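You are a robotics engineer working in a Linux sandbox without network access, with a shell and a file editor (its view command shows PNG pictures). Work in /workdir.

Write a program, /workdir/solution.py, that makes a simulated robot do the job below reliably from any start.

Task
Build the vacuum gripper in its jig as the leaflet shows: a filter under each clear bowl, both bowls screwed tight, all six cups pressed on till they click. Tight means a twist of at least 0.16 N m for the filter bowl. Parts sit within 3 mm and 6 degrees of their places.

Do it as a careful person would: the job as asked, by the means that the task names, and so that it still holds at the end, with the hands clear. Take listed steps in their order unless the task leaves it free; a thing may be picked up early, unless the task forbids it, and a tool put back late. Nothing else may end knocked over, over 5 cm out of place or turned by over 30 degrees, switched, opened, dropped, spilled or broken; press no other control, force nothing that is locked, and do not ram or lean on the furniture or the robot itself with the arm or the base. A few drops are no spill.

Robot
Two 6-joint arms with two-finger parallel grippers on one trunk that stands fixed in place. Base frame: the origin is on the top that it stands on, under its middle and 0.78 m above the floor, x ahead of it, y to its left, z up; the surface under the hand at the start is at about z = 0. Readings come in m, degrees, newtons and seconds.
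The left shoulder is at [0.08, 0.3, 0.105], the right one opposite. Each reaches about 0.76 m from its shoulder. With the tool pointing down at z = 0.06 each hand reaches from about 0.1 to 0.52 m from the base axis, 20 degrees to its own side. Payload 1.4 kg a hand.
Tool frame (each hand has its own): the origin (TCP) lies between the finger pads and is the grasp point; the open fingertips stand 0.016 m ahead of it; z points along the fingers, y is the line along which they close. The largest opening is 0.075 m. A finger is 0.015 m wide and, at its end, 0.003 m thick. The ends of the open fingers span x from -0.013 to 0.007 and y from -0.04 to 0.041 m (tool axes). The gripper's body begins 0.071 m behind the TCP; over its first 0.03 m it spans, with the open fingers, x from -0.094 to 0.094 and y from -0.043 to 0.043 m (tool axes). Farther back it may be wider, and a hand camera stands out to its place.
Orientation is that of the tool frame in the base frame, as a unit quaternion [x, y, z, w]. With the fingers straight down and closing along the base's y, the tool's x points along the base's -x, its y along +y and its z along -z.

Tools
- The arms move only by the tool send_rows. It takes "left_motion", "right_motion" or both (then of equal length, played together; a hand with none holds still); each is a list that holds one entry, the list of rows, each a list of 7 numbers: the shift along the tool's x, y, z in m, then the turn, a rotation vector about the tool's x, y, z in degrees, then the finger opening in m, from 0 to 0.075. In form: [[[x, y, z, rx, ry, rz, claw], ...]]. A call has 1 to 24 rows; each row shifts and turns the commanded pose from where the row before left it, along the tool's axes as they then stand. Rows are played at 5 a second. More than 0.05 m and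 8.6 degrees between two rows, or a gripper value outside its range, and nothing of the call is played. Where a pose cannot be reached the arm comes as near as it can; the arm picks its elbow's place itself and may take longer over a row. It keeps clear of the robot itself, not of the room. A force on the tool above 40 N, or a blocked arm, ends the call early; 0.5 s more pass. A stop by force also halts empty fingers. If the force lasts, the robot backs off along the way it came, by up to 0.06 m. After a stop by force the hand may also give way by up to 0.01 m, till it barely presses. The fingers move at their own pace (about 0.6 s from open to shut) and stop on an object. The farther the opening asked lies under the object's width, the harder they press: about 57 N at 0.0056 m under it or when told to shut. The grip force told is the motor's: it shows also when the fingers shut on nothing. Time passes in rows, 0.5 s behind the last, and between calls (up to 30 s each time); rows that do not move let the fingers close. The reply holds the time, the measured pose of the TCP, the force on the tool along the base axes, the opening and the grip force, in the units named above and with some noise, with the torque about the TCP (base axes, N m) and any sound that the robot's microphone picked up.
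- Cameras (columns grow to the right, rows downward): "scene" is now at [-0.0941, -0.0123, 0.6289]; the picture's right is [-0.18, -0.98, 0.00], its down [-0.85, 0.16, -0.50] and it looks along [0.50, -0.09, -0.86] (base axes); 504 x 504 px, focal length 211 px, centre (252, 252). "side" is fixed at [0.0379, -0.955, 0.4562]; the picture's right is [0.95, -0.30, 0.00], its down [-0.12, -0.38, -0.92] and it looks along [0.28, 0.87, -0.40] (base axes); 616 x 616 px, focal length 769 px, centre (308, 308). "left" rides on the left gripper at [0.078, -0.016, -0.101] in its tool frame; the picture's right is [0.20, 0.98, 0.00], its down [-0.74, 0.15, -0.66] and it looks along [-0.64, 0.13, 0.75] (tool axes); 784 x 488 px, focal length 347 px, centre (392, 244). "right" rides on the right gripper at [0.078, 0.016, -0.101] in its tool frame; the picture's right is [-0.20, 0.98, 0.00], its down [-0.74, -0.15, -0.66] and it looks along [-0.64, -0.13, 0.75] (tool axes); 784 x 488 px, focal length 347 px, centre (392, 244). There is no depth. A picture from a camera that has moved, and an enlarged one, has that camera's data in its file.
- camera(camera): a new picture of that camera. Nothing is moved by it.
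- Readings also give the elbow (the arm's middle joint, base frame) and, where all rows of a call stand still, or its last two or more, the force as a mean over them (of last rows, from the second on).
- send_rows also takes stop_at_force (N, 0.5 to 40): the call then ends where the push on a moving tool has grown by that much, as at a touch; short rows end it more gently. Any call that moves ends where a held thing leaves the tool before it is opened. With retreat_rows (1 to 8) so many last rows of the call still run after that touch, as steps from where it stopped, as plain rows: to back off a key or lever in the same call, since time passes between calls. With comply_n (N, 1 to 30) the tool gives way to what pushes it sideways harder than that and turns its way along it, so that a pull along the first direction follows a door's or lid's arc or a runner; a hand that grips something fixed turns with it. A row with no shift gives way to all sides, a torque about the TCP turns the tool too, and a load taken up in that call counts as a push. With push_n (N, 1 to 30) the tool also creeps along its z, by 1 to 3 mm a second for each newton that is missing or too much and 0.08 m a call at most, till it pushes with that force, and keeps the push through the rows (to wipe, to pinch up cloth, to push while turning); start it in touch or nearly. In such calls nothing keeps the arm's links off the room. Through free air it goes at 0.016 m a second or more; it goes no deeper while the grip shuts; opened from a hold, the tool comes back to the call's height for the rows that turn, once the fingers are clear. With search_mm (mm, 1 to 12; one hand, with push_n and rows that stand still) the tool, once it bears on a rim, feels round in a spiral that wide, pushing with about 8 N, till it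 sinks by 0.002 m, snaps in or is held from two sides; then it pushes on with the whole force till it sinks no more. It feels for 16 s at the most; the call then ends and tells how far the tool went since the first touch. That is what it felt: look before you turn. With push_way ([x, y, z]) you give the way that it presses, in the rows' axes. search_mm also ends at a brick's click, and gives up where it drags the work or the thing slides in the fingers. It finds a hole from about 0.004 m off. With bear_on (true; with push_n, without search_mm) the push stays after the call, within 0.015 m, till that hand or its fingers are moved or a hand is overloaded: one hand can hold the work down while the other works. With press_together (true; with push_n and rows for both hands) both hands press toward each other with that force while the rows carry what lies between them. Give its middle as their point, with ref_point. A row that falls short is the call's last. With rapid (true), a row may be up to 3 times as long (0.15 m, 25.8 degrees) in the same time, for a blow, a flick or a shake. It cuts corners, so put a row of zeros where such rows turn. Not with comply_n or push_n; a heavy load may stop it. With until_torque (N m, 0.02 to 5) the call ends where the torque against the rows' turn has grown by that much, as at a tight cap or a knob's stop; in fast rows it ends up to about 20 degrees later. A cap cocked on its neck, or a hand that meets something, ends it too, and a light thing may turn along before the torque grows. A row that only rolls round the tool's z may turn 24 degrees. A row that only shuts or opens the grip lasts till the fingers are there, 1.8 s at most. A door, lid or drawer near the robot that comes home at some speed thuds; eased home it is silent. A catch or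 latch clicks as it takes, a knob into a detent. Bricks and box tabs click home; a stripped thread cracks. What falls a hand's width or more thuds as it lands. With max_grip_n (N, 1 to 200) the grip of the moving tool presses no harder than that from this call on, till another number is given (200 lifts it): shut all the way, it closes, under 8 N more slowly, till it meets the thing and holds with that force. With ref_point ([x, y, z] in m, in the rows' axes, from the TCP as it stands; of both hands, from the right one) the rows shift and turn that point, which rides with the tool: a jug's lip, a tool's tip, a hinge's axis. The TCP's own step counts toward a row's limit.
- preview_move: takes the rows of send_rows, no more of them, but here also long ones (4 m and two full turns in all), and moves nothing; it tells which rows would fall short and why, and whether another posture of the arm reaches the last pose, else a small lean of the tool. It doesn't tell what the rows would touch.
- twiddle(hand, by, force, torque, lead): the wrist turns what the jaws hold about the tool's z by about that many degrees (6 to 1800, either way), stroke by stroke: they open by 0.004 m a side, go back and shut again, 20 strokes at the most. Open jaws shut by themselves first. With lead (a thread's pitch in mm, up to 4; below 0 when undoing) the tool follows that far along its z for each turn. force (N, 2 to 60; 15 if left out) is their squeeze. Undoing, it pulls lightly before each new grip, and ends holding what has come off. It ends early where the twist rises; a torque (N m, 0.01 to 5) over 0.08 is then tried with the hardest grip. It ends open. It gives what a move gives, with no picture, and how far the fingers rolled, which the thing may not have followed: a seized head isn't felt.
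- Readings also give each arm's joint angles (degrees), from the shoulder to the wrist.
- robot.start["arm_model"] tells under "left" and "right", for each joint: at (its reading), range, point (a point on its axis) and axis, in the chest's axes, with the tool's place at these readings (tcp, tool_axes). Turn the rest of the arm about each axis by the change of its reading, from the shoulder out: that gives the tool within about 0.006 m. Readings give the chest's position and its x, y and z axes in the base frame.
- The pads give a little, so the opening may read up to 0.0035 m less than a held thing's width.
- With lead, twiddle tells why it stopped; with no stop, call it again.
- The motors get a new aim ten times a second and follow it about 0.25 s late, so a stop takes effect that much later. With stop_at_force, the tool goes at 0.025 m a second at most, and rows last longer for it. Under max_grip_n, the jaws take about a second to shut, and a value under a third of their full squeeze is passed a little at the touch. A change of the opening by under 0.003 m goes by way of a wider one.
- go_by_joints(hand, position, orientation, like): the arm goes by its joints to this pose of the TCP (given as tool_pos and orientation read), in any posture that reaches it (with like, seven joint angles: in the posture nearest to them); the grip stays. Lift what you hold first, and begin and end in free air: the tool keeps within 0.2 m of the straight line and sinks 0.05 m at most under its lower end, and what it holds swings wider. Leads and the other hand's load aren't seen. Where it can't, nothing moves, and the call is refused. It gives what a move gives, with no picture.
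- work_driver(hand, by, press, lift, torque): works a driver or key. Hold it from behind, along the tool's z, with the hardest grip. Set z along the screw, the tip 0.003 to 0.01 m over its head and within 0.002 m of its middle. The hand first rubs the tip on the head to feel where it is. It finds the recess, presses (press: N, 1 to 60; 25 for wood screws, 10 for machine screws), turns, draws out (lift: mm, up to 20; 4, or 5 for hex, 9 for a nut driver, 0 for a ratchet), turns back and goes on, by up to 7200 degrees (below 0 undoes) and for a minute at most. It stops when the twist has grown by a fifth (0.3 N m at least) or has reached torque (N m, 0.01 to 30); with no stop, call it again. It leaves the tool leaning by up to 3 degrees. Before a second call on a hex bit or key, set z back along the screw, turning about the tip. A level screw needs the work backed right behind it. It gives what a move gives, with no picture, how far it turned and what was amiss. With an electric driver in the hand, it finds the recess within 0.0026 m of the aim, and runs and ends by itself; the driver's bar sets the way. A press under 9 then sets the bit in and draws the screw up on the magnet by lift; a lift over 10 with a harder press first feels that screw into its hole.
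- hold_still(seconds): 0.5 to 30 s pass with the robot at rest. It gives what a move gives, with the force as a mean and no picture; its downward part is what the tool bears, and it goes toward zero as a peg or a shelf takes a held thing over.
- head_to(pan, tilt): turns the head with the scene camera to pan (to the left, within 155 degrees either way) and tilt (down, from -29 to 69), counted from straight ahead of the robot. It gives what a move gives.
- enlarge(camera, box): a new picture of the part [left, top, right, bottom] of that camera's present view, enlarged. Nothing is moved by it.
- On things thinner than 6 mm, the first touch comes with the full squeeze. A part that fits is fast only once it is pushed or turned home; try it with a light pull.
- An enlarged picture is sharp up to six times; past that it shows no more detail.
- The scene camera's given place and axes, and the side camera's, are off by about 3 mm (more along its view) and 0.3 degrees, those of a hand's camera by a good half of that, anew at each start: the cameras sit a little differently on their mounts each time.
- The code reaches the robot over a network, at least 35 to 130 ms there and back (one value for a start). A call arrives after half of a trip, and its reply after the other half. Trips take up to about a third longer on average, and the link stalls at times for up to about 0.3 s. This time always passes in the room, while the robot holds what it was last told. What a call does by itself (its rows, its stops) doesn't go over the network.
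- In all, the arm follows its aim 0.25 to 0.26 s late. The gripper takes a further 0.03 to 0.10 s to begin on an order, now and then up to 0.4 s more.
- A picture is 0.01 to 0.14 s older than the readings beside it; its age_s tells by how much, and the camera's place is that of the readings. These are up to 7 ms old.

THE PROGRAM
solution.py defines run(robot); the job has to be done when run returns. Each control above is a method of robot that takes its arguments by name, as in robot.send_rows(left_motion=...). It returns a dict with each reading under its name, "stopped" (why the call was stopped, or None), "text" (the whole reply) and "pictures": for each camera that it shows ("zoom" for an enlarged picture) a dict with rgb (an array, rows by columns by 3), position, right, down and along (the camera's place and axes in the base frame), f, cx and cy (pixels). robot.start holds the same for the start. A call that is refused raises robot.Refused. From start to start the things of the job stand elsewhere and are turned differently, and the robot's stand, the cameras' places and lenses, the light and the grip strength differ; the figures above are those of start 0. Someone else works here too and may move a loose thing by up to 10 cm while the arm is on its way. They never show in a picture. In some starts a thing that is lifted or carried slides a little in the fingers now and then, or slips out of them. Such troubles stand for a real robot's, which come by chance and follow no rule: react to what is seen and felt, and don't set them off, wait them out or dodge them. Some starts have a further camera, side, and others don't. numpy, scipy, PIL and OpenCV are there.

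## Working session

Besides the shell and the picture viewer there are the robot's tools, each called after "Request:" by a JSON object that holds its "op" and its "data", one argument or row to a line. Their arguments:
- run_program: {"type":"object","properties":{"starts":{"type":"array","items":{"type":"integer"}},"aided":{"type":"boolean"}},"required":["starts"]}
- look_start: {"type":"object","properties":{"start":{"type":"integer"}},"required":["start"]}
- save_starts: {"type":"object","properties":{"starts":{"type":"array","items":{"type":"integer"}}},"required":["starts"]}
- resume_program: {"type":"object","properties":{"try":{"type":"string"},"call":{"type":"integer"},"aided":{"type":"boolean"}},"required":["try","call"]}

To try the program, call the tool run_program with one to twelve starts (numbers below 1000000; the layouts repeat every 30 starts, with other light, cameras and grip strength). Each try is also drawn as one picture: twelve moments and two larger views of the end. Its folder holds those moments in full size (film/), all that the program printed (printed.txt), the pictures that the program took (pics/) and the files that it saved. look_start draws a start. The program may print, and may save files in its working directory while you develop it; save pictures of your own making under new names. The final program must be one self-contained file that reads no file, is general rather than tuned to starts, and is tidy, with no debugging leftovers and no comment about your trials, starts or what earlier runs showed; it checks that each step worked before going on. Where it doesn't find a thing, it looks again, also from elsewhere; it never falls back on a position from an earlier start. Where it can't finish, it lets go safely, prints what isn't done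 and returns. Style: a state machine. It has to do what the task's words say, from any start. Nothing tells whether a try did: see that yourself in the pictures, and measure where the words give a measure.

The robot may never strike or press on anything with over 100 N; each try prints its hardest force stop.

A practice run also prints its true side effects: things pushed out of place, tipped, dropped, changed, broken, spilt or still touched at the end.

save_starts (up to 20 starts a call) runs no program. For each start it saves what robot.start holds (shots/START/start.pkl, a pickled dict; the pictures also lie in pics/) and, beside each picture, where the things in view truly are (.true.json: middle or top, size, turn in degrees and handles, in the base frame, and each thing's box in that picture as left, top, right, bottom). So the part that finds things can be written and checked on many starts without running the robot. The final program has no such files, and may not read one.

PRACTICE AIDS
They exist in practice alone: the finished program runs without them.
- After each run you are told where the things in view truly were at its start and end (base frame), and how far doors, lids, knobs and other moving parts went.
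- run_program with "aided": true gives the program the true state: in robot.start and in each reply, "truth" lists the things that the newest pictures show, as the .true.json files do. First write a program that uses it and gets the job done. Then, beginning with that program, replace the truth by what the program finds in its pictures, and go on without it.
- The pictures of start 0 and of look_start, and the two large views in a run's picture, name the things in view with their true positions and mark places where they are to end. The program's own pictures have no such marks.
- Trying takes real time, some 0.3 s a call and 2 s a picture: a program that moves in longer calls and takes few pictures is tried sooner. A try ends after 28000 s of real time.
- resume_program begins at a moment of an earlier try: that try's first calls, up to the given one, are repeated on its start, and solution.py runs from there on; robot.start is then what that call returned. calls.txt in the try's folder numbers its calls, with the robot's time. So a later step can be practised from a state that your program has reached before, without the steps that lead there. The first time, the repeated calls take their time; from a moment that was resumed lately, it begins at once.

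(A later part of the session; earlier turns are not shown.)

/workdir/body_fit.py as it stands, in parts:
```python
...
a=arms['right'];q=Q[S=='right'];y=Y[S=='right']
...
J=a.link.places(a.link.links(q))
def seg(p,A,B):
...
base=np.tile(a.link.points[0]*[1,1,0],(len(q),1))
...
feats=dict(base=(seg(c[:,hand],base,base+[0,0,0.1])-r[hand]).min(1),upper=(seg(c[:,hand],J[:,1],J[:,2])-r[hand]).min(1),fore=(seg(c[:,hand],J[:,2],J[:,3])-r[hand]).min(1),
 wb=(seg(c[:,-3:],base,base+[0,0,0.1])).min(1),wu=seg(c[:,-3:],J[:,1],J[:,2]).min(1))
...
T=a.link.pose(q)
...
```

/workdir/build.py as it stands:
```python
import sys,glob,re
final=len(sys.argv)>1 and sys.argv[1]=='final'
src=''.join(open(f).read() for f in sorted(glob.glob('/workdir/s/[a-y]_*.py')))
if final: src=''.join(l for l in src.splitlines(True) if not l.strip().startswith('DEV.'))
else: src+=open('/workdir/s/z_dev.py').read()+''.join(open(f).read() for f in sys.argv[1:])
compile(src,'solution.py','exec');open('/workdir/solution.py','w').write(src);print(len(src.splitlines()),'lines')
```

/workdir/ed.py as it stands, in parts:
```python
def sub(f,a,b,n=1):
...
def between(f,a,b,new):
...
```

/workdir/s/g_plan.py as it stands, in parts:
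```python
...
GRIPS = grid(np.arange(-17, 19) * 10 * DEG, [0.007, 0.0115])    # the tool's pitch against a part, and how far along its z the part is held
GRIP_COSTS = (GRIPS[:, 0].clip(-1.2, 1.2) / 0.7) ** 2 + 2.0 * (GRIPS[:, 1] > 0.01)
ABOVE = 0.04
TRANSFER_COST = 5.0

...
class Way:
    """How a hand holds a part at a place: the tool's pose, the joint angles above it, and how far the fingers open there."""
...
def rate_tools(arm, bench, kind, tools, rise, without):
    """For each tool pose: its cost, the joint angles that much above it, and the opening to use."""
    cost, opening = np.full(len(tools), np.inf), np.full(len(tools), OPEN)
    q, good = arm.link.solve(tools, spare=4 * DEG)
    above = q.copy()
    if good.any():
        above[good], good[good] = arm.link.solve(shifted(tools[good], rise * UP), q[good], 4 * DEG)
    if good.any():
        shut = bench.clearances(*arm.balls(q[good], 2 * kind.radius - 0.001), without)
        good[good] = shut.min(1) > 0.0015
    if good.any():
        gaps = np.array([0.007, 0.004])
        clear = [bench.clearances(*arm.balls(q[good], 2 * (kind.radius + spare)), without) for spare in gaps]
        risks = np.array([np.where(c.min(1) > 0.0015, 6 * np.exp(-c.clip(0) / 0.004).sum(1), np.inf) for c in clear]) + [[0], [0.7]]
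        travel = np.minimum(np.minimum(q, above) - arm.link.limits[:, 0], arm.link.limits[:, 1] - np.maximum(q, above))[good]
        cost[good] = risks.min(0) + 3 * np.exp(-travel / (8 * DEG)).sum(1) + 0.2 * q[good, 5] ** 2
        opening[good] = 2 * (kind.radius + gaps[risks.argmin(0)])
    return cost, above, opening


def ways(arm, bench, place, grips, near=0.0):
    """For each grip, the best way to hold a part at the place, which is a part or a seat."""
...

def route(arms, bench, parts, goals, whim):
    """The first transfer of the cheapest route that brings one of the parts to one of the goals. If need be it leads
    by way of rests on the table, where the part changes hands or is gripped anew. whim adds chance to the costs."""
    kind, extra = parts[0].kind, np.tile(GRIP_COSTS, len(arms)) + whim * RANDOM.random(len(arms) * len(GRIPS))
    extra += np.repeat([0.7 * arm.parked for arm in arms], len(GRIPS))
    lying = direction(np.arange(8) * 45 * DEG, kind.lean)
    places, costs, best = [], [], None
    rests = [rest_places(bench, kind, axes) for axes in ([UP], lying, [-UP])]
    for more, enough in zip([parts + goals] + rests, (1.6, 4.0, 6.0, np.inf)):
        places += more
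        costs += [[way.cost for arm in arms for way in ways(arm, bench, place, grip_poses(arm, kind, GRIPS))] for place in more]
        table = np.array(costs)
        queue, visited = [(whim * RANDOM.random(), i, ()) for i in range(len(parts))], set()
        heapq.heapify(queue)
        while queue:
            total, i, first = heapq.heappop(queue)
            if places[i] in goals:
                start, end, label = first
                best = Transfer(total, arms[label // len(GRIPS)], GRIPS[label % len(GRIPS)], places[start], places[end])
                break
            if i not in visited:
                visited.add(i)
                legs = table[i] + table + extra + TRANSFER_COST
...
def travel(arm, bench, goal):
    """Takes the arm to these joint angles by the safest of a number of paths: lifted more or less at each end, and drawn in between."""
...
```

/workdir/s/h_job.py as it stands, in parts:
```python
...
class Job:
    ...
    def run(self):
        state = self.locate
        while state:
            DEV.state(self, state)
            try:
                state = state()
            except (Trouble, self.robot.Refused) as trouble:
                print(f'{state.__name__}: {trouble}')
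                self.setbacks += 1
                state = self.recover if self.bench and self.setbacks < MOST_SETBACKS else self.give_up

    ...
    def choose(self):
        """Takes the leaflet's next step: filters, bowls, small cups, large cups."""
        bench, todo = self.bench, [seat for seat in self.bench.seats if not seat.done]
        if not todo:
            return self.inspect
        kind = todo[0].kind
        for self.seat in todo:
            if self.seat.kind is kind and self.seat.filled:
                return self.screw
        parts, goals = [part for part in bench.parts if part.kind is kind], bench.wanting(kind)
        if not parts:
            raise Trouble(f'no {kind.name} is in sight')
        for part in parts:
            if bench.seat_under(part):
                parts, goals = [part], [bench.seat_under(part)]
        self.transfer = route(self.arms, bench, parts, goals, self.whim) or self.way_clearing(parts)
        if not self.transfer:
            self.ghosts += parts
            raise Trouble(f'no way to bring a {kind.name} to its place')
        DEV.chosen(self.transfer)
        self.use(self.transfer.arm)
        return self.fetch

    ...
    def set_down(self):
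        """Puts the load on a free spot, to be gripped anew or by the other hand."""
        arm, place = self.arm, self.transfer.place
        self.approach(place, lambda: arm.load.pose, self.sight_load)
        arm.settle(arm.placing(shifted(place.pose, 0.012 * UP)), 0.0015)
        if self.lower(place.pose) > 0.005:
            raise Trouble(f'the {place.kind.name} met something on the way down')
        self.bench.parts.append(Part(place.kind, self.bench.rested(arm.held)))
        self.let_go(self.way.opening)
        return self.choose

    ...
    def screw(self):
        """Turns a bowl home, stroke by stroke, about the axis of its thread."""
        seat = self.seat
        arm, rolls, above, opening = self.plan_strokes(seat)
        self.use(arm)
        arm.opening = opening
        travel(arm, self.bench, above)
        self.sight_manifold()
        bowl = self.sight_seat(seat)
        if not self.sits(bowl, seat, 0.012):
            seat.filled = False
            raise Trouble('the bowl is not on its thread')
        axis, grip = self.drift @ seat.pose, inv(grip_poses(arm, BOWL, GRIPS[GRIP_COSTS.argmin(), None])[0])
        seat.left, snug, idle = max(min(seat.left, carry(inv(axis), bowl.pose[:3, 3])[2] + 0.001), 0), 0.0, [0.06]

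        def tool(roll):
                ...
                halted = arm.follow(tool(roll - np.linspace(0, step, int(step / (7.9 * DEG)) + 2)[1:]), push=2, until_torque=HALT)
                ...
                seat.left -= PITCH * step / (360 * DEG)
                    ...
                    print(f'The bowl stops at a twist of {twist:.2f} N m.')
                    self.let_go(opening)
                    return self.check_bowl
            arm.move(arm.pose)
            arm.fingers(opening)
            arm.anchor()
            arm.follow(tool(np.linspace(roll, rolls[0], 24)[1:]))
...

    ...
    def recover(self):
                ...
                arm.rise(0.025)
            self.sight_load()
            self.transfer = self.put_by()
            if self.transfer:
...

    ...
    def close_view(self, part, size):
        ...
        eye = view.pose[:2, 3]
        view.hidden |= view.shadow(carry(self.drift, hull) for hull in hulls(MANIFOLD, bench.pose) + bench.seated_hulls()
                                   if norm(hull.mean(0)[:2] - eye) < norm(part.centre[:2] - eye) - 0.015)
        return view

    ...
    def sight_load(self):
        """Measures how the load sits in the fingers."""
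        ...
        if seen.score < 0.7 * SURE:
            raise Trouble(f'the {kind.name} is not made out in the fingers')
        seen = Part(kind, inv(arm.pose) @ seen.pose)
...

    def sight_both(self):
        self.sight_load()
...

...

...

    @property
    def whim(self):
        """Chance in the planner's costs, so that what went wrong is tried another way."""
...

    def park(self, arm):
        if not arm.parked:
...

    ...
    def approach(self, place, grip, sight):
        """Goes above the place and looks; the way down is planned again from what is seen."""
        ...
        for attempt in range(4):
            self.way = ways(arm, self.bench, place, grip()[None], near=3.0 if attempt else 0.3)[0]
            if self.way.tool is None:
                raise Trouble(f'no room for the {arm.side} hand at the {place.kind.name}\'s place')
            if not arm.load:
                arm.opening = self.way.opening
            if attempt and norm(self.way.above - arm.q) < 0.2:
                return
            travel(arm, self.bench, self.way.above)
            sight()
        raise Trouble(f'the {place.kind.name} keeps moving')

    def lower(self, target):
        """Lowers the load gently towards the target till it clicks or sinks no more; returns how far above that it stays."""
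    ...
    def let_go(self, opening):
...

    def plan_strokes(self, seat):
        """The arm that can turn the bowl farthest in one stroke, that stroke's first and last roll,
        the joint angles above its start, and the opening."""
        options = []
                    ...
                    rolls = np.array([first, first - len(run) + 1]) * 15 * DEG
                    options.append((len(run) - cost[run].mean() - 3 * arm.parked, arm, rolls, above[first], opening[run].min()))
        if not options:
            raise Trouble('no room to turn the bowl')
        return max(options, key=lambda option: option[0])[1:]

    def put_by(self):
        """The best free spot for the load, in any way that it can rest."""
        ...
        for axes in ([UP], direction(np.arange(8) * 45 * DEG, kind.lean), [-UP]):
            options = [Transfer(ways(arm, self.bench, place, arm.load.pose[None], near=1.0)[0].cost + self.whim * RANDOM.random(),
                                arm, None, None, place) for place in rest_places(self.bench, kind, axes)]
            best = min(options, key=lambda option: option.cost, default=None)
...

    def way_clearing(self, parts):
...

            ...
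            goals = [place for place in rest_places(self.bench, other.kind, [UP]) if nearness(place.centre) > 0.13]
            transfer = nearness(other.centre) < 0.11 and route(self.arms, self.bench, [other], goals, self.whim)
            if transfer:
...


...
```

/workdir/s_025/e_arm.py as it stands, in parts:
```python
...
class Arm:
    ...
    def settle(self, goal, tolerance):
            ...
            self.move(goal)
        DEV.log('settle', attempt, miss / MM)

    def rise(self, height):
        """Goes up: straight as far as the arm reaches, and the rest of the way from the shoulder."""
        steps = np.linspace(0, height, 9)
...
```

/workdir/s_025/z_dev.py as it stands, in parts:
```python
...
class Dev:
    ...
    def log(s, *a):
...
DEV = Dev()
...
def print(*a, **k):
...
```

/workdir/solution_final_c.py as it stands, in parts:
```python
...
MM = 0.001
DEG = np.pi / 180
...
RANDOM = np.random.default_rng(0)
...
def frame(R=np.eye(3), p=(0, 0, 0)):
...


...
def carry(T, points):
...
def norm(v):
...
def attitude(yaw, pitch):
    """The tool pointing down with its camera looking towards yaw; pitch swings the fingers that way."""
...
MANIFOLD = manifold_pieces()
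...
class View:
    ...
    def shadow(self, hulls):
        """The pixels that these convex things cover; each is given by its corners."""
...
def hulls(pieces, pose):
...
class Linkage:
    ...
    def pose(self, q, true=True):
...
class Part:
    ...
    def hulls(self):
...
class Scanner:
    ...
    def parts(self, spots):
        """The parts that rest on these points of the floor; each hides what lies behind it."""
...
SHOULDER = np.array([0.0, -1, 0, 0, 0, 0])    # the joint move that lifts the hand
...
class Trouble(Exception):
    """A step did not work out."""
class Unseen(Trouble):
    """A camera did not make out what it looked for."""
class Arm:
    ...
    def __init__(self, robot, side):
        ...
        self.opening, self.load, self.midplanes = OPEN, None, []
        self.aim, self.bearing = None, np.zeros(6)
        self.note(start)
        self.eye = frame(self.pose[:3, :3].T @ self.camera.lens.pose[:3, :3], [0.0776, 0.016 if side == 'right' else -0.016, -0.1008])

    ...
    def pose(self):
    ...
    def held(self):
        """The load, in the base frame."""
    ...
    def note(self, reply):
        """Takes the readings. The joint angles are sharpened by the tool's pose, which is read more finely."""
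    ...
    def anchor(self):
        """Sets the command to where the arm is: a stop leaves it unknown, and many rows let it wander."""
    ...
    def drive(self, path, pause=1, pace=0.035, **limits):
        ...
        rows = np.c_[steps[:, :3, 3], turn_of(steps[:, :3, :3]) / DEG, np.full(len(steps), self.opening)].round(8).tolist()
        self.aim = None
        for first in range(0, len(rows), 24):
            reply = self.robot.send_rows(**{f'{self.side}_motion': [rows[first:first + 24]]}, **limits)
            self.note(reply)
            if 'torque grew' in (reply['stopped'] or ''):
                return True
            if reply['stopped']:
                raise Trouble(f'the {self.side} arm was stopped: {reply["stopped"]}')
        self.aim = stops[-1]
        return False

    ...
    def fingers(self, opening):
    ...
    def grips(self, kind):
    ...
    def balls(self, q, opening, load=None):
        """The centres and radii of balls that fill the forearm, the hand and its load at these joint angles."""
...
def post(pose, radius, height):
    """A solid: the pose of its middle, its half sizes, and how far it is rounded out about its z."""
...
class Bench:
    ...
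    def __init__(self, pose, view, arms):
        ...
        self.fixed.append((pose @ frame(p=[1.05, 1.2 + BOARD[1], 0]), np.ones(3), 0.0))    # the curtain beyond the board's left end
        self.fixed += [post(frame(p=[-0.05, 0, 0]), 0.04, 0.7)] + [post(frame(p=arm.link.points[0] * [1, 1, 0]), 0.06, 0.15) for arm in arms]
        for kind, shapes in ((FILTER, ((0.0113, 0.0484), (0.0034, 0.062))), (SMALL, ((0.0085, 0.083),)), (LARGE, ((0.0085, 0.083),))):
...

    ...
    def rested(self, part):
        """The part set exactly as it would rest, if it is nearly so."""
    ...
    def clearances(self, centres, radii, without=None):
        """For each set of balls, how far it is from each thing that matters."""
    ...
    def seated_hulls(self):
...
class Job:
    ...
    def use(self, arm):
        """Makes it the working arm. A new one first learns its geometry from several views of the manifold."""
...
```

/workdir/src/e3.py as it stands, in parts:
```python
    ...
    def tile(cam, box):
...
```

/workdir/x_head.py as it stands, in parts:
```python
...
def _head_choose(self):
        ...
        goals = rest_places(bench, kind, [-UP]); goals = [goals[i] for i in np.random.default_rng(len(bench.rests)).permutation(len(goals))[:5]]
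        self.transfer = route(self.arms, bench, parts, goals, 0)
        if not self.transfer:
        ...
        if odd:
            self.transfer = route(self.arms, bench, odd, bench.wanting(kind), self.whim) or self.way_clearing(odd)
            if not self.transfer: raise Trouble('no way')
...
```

View /workdir/v/a.png

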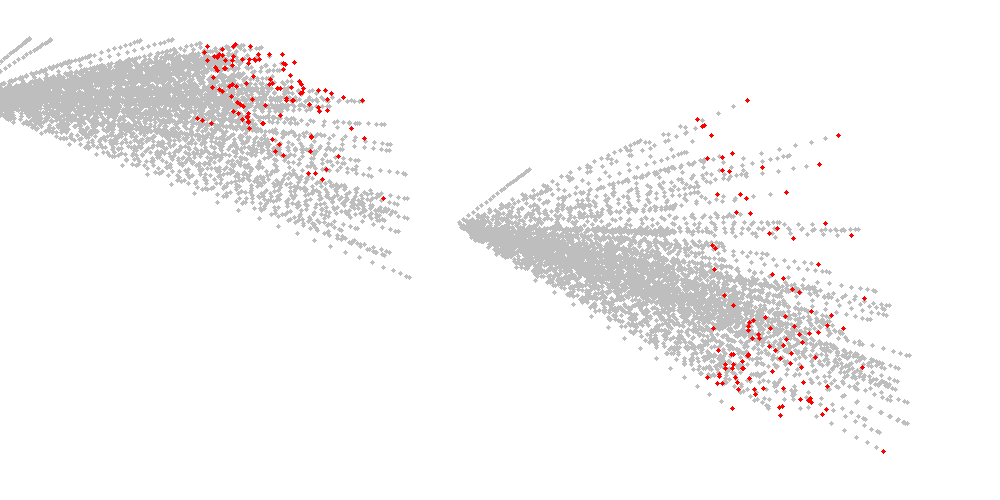

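```bash
cd /workdir && cat >> body_fit.py <<'EOF'
print('---')
from scipy.optimize import differential_evolution
near=q[:,2]>118*DEG
Tn,Jn,yn,bn=T[near],J[near],y[near],base[near]
def margin(x,which):
    p=np.stack([carry(Tn,x[0:3]),carry(Tn,x[3:6])],1)
    m=[]
    m.append(seg(p,bn,bn+[0,0,0.1])-x[6:8]); m.append(seg(p,Jn[:,1],Jn[:,2])-x[6:8]+x[8])
    return np.concatenate(m,1).min(1)
def loss(x):
    m=margin(x,0)
    return (np.logaddexp(0,m[yn==1]/0.004).sum()*8+np.logaddexp(0,-m[yn==0]/0.004).sum())
res=differential_evolution(loss,[(-.15,.15),(-.05,.05),(-.22,.02)]*2+[(0.03,.2)]*2+[(-.05,.08)],seed=0,maxiter=120,popsize=12,tol=1e-3)
m=margin(res.x,0);print(res.x/MM,res.fun,np.percentile(m[yn==1],[0,50,90,100])/MM,(m[yn==0]<0).sum(),(m[yn==0]<0.01).sum(),(yn==0).sum())
for lim in (122,125,128): print(lim,(q[y==0,2]>lim*DEG).sum())
EOF
OMP_NUM_THREADS=1 python body_fit.py | sed -n '/---/,$p'
```

```text
---
[ -37.53    0.79  -61.61   83.64   15.95 -101.61  135.67   89.77   37.04] 573.0893412474029 [-39.17 -10.4    1.35  29.81] 124 315 2687
122 2325
125 2023
128 1763
```

```bash
cd /workdir && python - <<'EOF'
import re
s=open('body_fit.py').read().split("print('---')")[0]
s+='''
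print('---')
for pt in ([-0.04,0,-0.06],[-0.02,0,-0.07],[0,0,-0.08],[0.01,0,-0.08],[0.02,0,-0.08]):
  for k in (0,1):
    f=norm(carry(T,np.array(pt))-a.link.points[k]); th=np.percentile(f[y==1],[50,80,90,97])
    print(pt,k,th/MM,[(f[y==0]<t).sum() for t in th])
f=feats['base']; th=np.percentile(f[y==1],[50,80,90,97]); print('balls',th/MM,[(f[y==0]<t).sum() for t in th])
# ordinary grips: upright part near the base, pitch 0
for xy in ((0.2,-0.375),(0.19,-0.3),(0.17,-0.4),(0.23,-0.22)):
    tools=frame(attitude(np.arange(8)*45*DEG,0.0),np.r_[xy,0.035]); print(xy,norm(carry(tools,np.array([0,0,-0.08]))-a.link.points[0]).min()/MM)
'''
open('body_fit2.py','w').write(s)
EOF
OMP_NUM_THREADS=1 python body_fit2.py | sed -n '/---/,$p'
```

```text
---
[-0.04, 0, -0.06] 0 [154.57 200.89 216.43 225.43] [np.int64(146), np.int64(726), np.int64(1033), np.int64(1237)]
[-0.04, 0, -0.06] 1 [142.17 179.91 188.75 203.91] [np.int64(210), np.int64(700), np.int64(878), np.int64(1217)]
[-0.02, 0, -0.07] 0 [149.01 182.49 196.79 203.93] [np.int64(130), np.int64(555), np.int64(810), np.int64(958)]
[-0.02, 0, -0.07] 1 [131.03 160.52 168.77 182.11] [np.int64(174), np.int64(545), np.int64(692), np.int64(979)]
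[0, 0, -0.08] 0 [145.58 168.07 178.29 183.13] [np.int64(134), np.int64(438), np.int64(607), np.int64(702)]
[0, 0, -0.08] 1 [123.37 142.06 150.48 171.41] [np.int64(167), np.int64(394), np.int64(539), np.int64(970)]
[0.01, 0, -0.08] 0 [144.83 162.98 169.42 175.18] [np.int64(164), np.int64(408), np.int64(519), np.int64(619)]
[0.01, 0, -0.08] 1 [118.89 134.43 146.42 169.69] [np.int64(159), np.int64(322), np.int64(532), np.int64(1040)]
[0.02, 0, -0.08] 0 [140.39 159.25 166.75 177.09] [np.int64(167), np.int64(410), np.int64(535), np.int64(740)]
[0.02, 0, -0.08] 1 [115.14 132.24 142.04 164.69] [np.int64(167), np.int64(362), np.int64(524), np.int64(1019)]
balls [64.24 75.53 80.59 83.44] [np.int64(83), np.int64(218), np.int64(292), np.int64(332)]
(0.2, -0.375) 166.8112706024386
(0.19, -0.3) 139.64598096615597
(0.17, -0.4) 157.165517846632
(0.23, -0.22) 194.68179164986128
```

```bash
cd /workdir && cp -r s s_027 && cat ed.py && cat > e2.py <<'EOF'
from ed import *
sub('f',"post(frame(p=arm.link.points[0] * [1, 1, 0]), 0.06, 0.15)","post(frame(p=arm.link.points[0] * [1, 1, 0]), 0.08, 0.12)")
# arm
sub('e',"        self.aim, self.bearing = None, np.zeros(6)\n        self.note(start)","        self.aim, self.bearing = None, np.zeros(6)\n        self.flops = np.empty((0, 6))    # joint angles from which a step went wrong\n        self.note(start)")
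sub('e',"""        self.aim = None
        for first in range(0, len(rows), 24):""","""        self.aim, short = None, False
        for first in range(0, len(rows), 24):""")
sub('e',"""            self.note(reply)
            if 'torque grew'""","""            self.note(reply)
            short |= 'out of reach' in reply['text']
            if 'torque grew'""")
sub('e',"        self.aim = stops[-1]\n","        self.aim = None if short else stops[-1]\n")
sub('e',"""        DEV.log('settle', attempt, miss / MM)
""","""        DEV.log('settle', attempt, miss / MM)
        if norm(miss * [1, 1, 0.4]) > 0.005:
            raise Trouble(f'the {self.side} hand does not get where it is sent')
""")
# planner
sub('g',"""        opening[good] = 2""","""        cost[good] += FLOP_COST * np.exp(-(norm(above[good, None] - arm.flops) / 0.3) ** 2).sum(1)
        opening[good] = 2""")
sub('g',"TRANSFER_COST = 5.0","TRANSFER_COST, FLOP_COST = 5.0, 6.0")
sub('g',"def route(arms, bench, parts, goals, whim):","def route(arms, bench, parts, goals):")
sub('g',""" or is gripped anew. whim adds chance to the costs.\"\"\"
    kind, extra = parts[0].kind, np.tile(GRIP_COSTS, len(arms)) + whim * RANDOM.random(len(arms) * len(GRIPS))
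    extra += np.repeat([0.7 * arm.parked for arm in arms], len(GRIPS))
""",""" or is gripped anew.\"\"\"
    kind, extra = parts[0].kind, np.concatenate([GRIP_COSTS + 0.7 * arm.parked for arm in arms])
""")
sub('g',"""[(whim * RANDOM.random(), i, ()) for i in range(len(parts))], set()
        heapq.heapify(queue)
""","""[(0.0, i, ()) for i in range(len(parts))], set()
""")
# job
sub('h',"""                self.setbacks += 1
""","""                if self.way:
                    self.arm.flops = np.vstack([self.arm.flops, self.way.above])
                self.setbacks, self.way = self.setbacks + 1, None
""")
sub('h',"""        bench, todo = self.bench, [seat for seat in self.bench.seats if not seat.done]
""","""        bench, todo, self.way = self.bench, [seat for seat in self.bench.seats if not seat.done], None
""")
sub('h',"parts, goals, self.whim) or","parts, goals) or")
sub('h',"[other], goals, self.whim)","[other], goals)")
sub('h',"""        self.approach(place, lambda: arm.load.pose, self.sight_load)
""","""        self.approach(place, lambda: arm.load.pose, self.glance_at_load)
""")
sub('h',"if self.lower(place.pose) > 0.005:","if self.lower(place.pose) > 0.01:")
sub('h',"self.bench.parts.append(Part(place.kind, self.bench.rested(arm.held)))","self.bench.parts.append(place)")
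sub('h',"""        arm, rolls, above, opening = self.plan_strokes(seat)
        self.use(arm)
        arm.opening = opening
        travel(arm, self.bench, above)
""","""        arm, rolls, way = self.plan_strokes(seat)
        self.use(arm)
        self.way, arm.opening = way, way.opening
        travel(arm, self.bench, way.above)
""")
sub('h',"                    self.let_go(opening)","                    self.let_go(way.opening)")
sub('h',"            arm.fingers(opening)\n            arm.anchor()","            arm.fingers(way.opening)\n            arm.anchor()")
sub('h',"""            self.sight_load()
            self.transfer = self.put_by()""","""            self.glance_at_load()
            self.transfer = self.put_by()""")
sub('h',"raise Trouble(f'the {kind.name} is not made out in the fingers')","raise Unseen(f'the {kind.name} is not made out in the fingers')")
sub('h',"""    def sight_both(self):""","""    def glance_at_load(self):
        \"\"\"For a load that is only put down, which can be done by feel alone.\"\"\"
        with suppress(Unseen):
            self.sight_load()

    def sight_both(self):""")
between('h',"    @property\n    def whim","    def park","")
sub('h',"""            self.way = ways(arm, self.bench, place, grip()[None], near=3.0 if attempt else 0.3)[0]
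            if self.way.tool is None:
                raise Trouble(f'no room for the {arm.side} hand at the {place.kind.name}\\'s place')
            if not arm.load:
                arm.opening = self.way.opening
            if attempt and norm(self.way.above - arm.q) < 0.2:
                return
            travel(arm, self.bench, self.way.above)
""","""            way = ways(arm, self.bench, place, grip()[None], near=3.0 if attempt else 0.3)[0]
            if way.tool is None:
                raise Trouble(f'no room for the {arm.side} hand at the {place.kind.name}\\'s place')
            self.way = way
            if not arm.load:
                arm.opening = way.opening
            if attempt and norm(way.above - arm.q) < 0.2:
                return
            travel(arm, self.bench, way.above)
""")
sub('h',"""that stroke's first and last roll,
        the joint angles above its start, and the opening.\"\"\"""","""that stroke's first and last roll, and the way to its start.\"\"\"""")
sub('h',"""                    options.append((len(run) - cost[run].mean() - 3 * arm.parked, arm, rolls, above[first], opening[run].min()))""",
"""                    options.append((arm, rolls, Way(cost[run].mean() - len(run) + 3 * arm.parked, None, above[first], opening[run].min())))""")
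sub('h',"return max(options, key=lambda option: option[0])[1:]","return min(options, key=lambda option: option[2].cost)")
sub('h',"""near=1.0)[0].cost + self.whim * RANDOM.random(),
                                arm, None, None, place) for place in""","""near=1.0)[0].cost, arm, None, None, place)
                       for place in""")
sub('h',"""        view.hidden |= view.shadow(carry(self.drift, hull) for hull in hulls(MANIFOLD, bench.pose) + bench.seated_hulls()
""","""        loose = [hull for other in bench.parts if other is not part for hull in other.hulls]
        view.hidden |= view.shadow(carry(self.drift, hull) for hull in hulls(MANIFOLD, bench.pose) + bench.seated_hulls() + loose
""")
EOF
python e2.py && sed -i 's/, goals, 0)/, goals)/; s/, self.whim)/)/' x_head.py && grep -n "whim" s/*.py x_head.py plan*.py; python build.py x_head.py; cat plan3.py plan4.py
```

```text
def sub(f,a,b,n=1):
    f='/workdir/s/'+[x for x in __import__('os').listdir('/workdir/s') if x.startswith(f)][0];t=open(f).read()
    assert t.count(a)==n,(f,a,t.count(a));open(f,'w').write(t.replace(a,b))
def between(f,a,b,new):
    f='/workdir/s/'+[x for x in __import__('os').listdir('/workdir/s') if x.startswith(f)][0];t=open(f).read()
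    assert t.count(a)==1,(f,a,t.count(a));i=t.index(a);j=t.index(b,i+1) if b else len(t);open(f,'w').write(t[:i]+new+t[j:])
1655 lines
exec(open('/workdir/plan2.py').read().split('def sim')[0])
def sim(a):
    d,seed=a;s,j=scanned(d);b=j.bench;arms=j.arms;rng=np.random.default_rng(seed+s);res=[];base=list(b.parts)
    for n in range(int(sys.argv[1])):
        order=sorted(base,key=lambda p:(KINDS.index(p.kind),rng.random()));i=rng.integers(10);p=order[i];k=p.kind
        for x in b.seats:x.filled=False
        for kk in KINDS:
            ss=[x for x in b.seats if x.kind is kk];rng.shuffle(ss)
            for x in ss[:sum(o.kind is kk for o in order[:i])]:x.filled=True
        b.parts=[o for o in order[i+1:]]
        mode=rng.choice(['up','lie','lie','head'] if k is not FILTER else ['up','lie'])
        for _ in range(300):
            t=rng.random();c0=p.centre if mode=='up' else p.centre*t+(1-t)*b.pose[:3,3]
            spot=b.floor((c0[:2]+direction(rng.random()*7,0.)[:2]*rng.random()*.1)[None])[0]
            ax={'up':UP,'head':-UP,'lie':direction(rng.random()*7,k.lean)}[mode];q=Part(k,posed(k,spot+UP*rest_height(k,ax),ax))
            c=carry(q.pose,np.linspace(.1,.9,4)[:,None]*UP*k.height);c[:,2]=np.maximum(c[:,2],spot[2]+k.radius+.003)
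            if b.clearances(c[None],np.full(4,k.radius)).min()>.002 and spot[2]<.02:break
        b.parts.append(q);start=q.centre-b.pose[:3,3];t0=time.time();steps=0;ok=False;mine=q
        for steps in range(6):
            tr=route(arms,b,[mine],b.wanting(k),0) or j.way_clearing([mine])
            if not tr:break
            if isinstance(tr.place,Seat):ok=True;break
            b.parts.remove(tr.part);b.parts.append(tr.place)
            if tr.part is mine:mine=tr.place
        res.append((k.name,str(mode),ok,steps+1,start,ax,time.time()-t0,s%30))
    return res
if __name__=='__main__':
    from multiprocessing import Pool
    cv2.setNumThreads(1)
    with Pool(2) as P: R=sum(P.map(sim,[(d,0) for d in sorted(glob.glob('runs/019*'))]),[])
    for k in KINDS:
        for m in('up','lie','head'):
            S=[r for r in R if r[:2]==(k.name,m)]
            if S:print(k.name,m,sum(r[2] for r in S),'/',len(S),'steps %.1f'%np.mean([r[3] for r in S if r[2]] or [0]),'t %.1f'%max(r[6] for r in S),[(np.round(r[4][:2]*100).astype(int).tolist(),int(np.arctan2(r[5][1],r[5][0])/DEG)) for r in S if not r[2]][:7])
exec(open('/workdir/plan2.py').read().split('def sim')[0])
def sim(a):
    d,seed=a;s,j=scanned(d);b=j.bench;arms=j.arms;rng=np.random.default_rng(seed+s);res=[];base=list(b.parts)
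    for n in range(int(sys.argv[1])):
        order=sorted(base,key=lambda p:(KINDS.index(p.kind),rng.random()));i=rng.integers(2,10);p=order[i];k=p.kind
        for x in b.seats:x.filled=False
        for kk in KINDS:
            ss=[x for x in b.seats if x.kind is kk];rng.shuffle(ss)
            for x in ss[:sum(o.kind is kk for o in order[:i])]:x.filled=True
        b.parts=[o for o in order[i+1:]]
        mode='head'
        for _ in range(300):
            t=rng.random();c0=p.centre if mode=='up' else p.centre*t+(1-t)*b.pose[:3,3]
            spot=b.floor((c0[:2]+direction(rng.random()*7,0.)[:2]*rng.random()*.1)[None])[0]
            ax={'up':UP,'head':-UP,'lie':direction(rng.random()*7,k.lean)}[mode];q=Part(k,posed(k,spot+UP*rest_height(k,ax),ax))
            c=carry(q.pose,np.linspace(.1,.9,4)[:,None]*UP*k.height);c[:,2]=np.maximum(c[:,2],spot[2]+k.radius+.003)
            if b.clearances(c[None],np.full(4,k.radius)).min()>.002 and spot[2]<.02:break
        b.parts.append(q);start=q.centre-b.pose[:3,3];t0=time.time();steps=0;ok=False;mine=q
        for steps in range(6):
            tr=route(arms,b,[mine],b.wanting(k),0) or j.way_clearing([mine])
            if not tr:break
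            if isinstance(tr.place,Seat):ok=True;break
            b.parts.remove(tr.part);b.parts.append(tr.place)
            if tr.part is mine:mine=tr.place
        res.append((k.name,str(mode),ok,steps+1,start,ax,time.time()-t0,s%30))
    return res
if __name__=='__main__':
    from multiprocessing import Pool
    cv2.setNumThreads(1)
    with Pool(2) as P: R=sum(P.map(sim,[(d,0) for d in sorted(glob.glob('runs/021*'))]),[])
    for k in KINDS:
        for m in('up','lie','head'):
            S=[r for r in R if r[:2]==(k.name,m)]
            if S:print(k.name,m,sum(r[2] for r in S),'/',len(S),'steps %.1f'%np.mean([r[3] for r in S if r[2]] or [0]),'t %.1f'%max(r[6] for r in S),[(np.round(r[4][:2]*100).astype(int).tolist(),int(np.arctan2(r[5][1],r[5][0])/DEG)) for r in S if not r[2]][:7])
```

```bash
cd /workdir && sed -i 's/b.wanting(k),0)/b.wanting(k))/' plan3.py plan4.py && cat plan2.py && cat > x_drop.py <<'EOF'


_travel = travel
_drops = dict(n=0, rng=None)
def travel(arm, bench, goal):
    if _drops['rng'] is None:
        _drops['rng'] = np.random.default_rng(int(abs(bench.pose[0, 3]) * 1e7) % 100000)
        _drops['at'] = set(_drops['rng'].choice(12, 4, replace=False))
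    if arm.load and norm(goal - arm.q) > 0.3 and arm.grips(arm.load.kind):
        _drops['n'] += 1
        if _drops['n'] - 1 in _drops['at']:
            mid = arm.q + (goal - arm.q) * _drops['rng'].uniform(0.05, 0.9)
            while bench.clearances(*arm.balls(mid[None], float(arm.width) + 0.012, arm.load)).min() < 0.012:
                mid = mid + 2 * DEG * SHOULDER
            _travel(arm, bench, mid)
            print('PRACTICE: lets fall a', arm.load.kind.name, 'from', (arm.held.centre / MM).round())
            arm.fingers(float(arm.width) + 0.01); arm.fingers(0.0)
    _travel(arm, bench, goal)
EOF
```

```text
exec(open('/workdir/scan_test.py').read().split('def one')[0])
def scanned(d):
    s,j=setup(d)
    for f in sorted(glob.glob(d+'/d*_scan.pkl'))[:4]: j.scan(loadv(f)[0],True)
    for a in j.arms:a.parked=True;a.q=PARKED
    j.setbacks=0
    return s,j
def sim(d):
    s,j=scanned(d);b=j.bench;arms=j.arms;t=time.time();out=[]
    for i in range(25):
        todo=[x for x in b.seats if not x.filled]
        if not todo:break
        k=todo[0].kind;ps=[p for p in b.parts if p.kind is k]
        if not ps: out.append('none');todo[0].filled=True;continue
        tr=route(arms,b,ps,b.wanting(k),0) or j.way_clearing(ps)
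        if not tr: out.append('FAIL '+k.name+str([p.centre-b.pose[:3,3] for p in ps]));todo[0].filled=True;b.parts.remove(ps[0]);continue
        out.append(f"{tr.part.kind.name[0]}{tr.arm.side[0].upper()}{tr.grip[0]/DEG:.0f}{'s' if tr.grip[1]>.01 else ''}:{tr.cost:.0f}"+('' if isinstance(tr.place,Seat) else '>' if tr.place.axis[2]>.9 else '_'))
        b.parts.remove(tr.part)
        if isinstance(tr.place,Seat):tr.place.filled=True
        else:b.parts.append(tr.place)
        for a in arms:a.parked=a is not tr.arm
    return f'L{s%30} rests {len(b.rests)} %.0fs '%(time.time()-t)+' '.join(out)
if __name__=='__main__':
    from multiprocessing import Pool
    cv2.setNumThreads(1)
    with Pool(2) as P:
        for r in P.imap(sim,[d for a in sys.argv[1:] for d in sorted(glob.glob('runs/'+a+'*'))]): print(r,flush=True)
```

```bash
cd /workdir && sed -i 's/b.wanting(k),0)/b.wanting(k))/' plan2.py && time OMP_NUM_THREADS=1 timeout 560 python plan2.py 019 020
```

```text
L11 rests 25 6s fR10:7 fR0:7 bR10:6 bR10:7 sR20:6 sR10:6 lR10:6 lR20:6 lR20:6 lR30:7
L15 rests 21 13s fR10:7 fR10:7 bR10:6 bR10:6 sR30:6 sR100s:28_ sR50s:12 lR30:6 lL10:7 lL10:6 lR10s:9
L16 rests 28 6s fR10:7 fR10s:10 bR10:6 bR20:6 sR10:6 sR10s:9 lR10:6 lR20:6 lR20:6 lR30:6
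L17 rests 17 6s fR10:7 fR20:7 bR10:6 bR40:7 sR30:6 sR20:7 lR10:6 lR30:7 lL10:7 lL10:6
L18 rests 24 6s fR20:8 fR20:8 bR20:6 bR20:6 sR20:6 sR20:6 lR10:6 lR20:6 lR20:6 lL20:7
L19 rests 28 14s fR10:7 fR10:7 bR20:6 bR20:6 sR20:7 sR90s:25_ sR50s:12 lR10:6 lR20:6 lR30:6 lL20:7
L20 rests 28 6s fR20:8 fR10s:10 bR10:6 bR10:6 sR10:6 sR20:6 lR20:6 lR20:6 lR30:7 lR20:7
L21 rests 21 10s fR10:7 fR100s:33_ fR60s:14 bR10:6 bR20:6 sR10:6 sR30:7 lR20:6 lR30:6 lL20:7 lR10:8
L22 rests 28 6s fR10:7 fR10:7 bR10:6 bR20:7 sR10:6 sR20:6 lR10:6 lR20:6 lR20:6 lR30:7
L23 rests 22 5s fR10:7 fR20:7 bR10:6 bR10:6 sR20:6 sR10:6 lR10:6 lR20:6 lR30:6 lR30:7
L25 rests 28 5s fR20:8 fR10:7 bR20:6 bR30:7 sR10:6 sR20:6 lR20:6 lR20:6 lR20:6 lL20:7
L8 rests 24 5s fR10:7 fR0:7 bR10:6 none sR10:6 sR20:6 lR10:6 lR20:6 lR20:6 lR20:6
L11 rests 26 6s fR10:7 fR0:7 bR10:6 bR10:7 sR20:6 sR10:6 lR10:6 lR20:6 lR20:6 lR30:7
L12 rests 24 6s fR10:7 fR10:7 bR10:6 bR10:6 sR20:6 sR10:7 lR10:6 lR20:6 lR20:6 lR30:7
L13 rests 20 5s fR10:7 fR20:8 bR10:6 bR20:6 sR10:6 sR30:7 lR10:6 lL20:7 lL20:6 lR40:8
L14 rests 17 5s fR10:7 fR20:7 bR10:6 bL20:7 sL20:6 sR10:7 lR10:6 lR20:6 lR30:6 lL20:7
L15 rests 24 12s fR10:7 fR10:7 bR10:6 bR10:6 sR30:6 sR100s:27_ sR50s:12 lR10:6 lR30:7 lL10:7 lL10:6
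L16 rests 25 5s fR10:7 fR10:7 bR10:6 bR20:6 sR10:6 sR10s:9 lR20:6 lR20:6 lR30:6 lR10s:9
L17 rests 18 6s fR10:7 fR20:7 bR10:6 bR40:8 sR30:7 sR10:7 lL10:7 lL20:6 lL30:7 lR10:7
L18 rests 22 5s fR20:8 fR20:8 bR20:6 bR20:6 sR20:6 sR20:6 lR10:6 lR20:6 lR20:6 lL20:7
L19 rests 25 12s fR10:7 fR10:7 bR20:6 bR20:6 sR20:7 sR90s:25_ sR50s:12 lR10:6 lR20:6 lR30:6 lR30:7
L20 rests 23 5s fR20:8 fR10s:10 bR10:6 bR10:6 sR10:6 sR20:6 lR20:6 lR20:6 lR30:7 lR30:7
L21 rests 21 11s fR10:7 fR100s:33_ fR60s:14 bR10:6 bR20:6 sR10:6 sR30:7 lR20:6 lR30:6 lL20:7 lR30:8
L22 rests 21 5s fR10:7 fR10:7 bR10:6 bR20:7 sR10:6 sR20:6 lR10:6 lR20:6 lR20:6 lR30:7
real	2m38.078s
user	5m10.861s
sys	0m1.914s
```

```bash
cd /workdir && python build.py x_drop.py
```

```text
1638 lines
```

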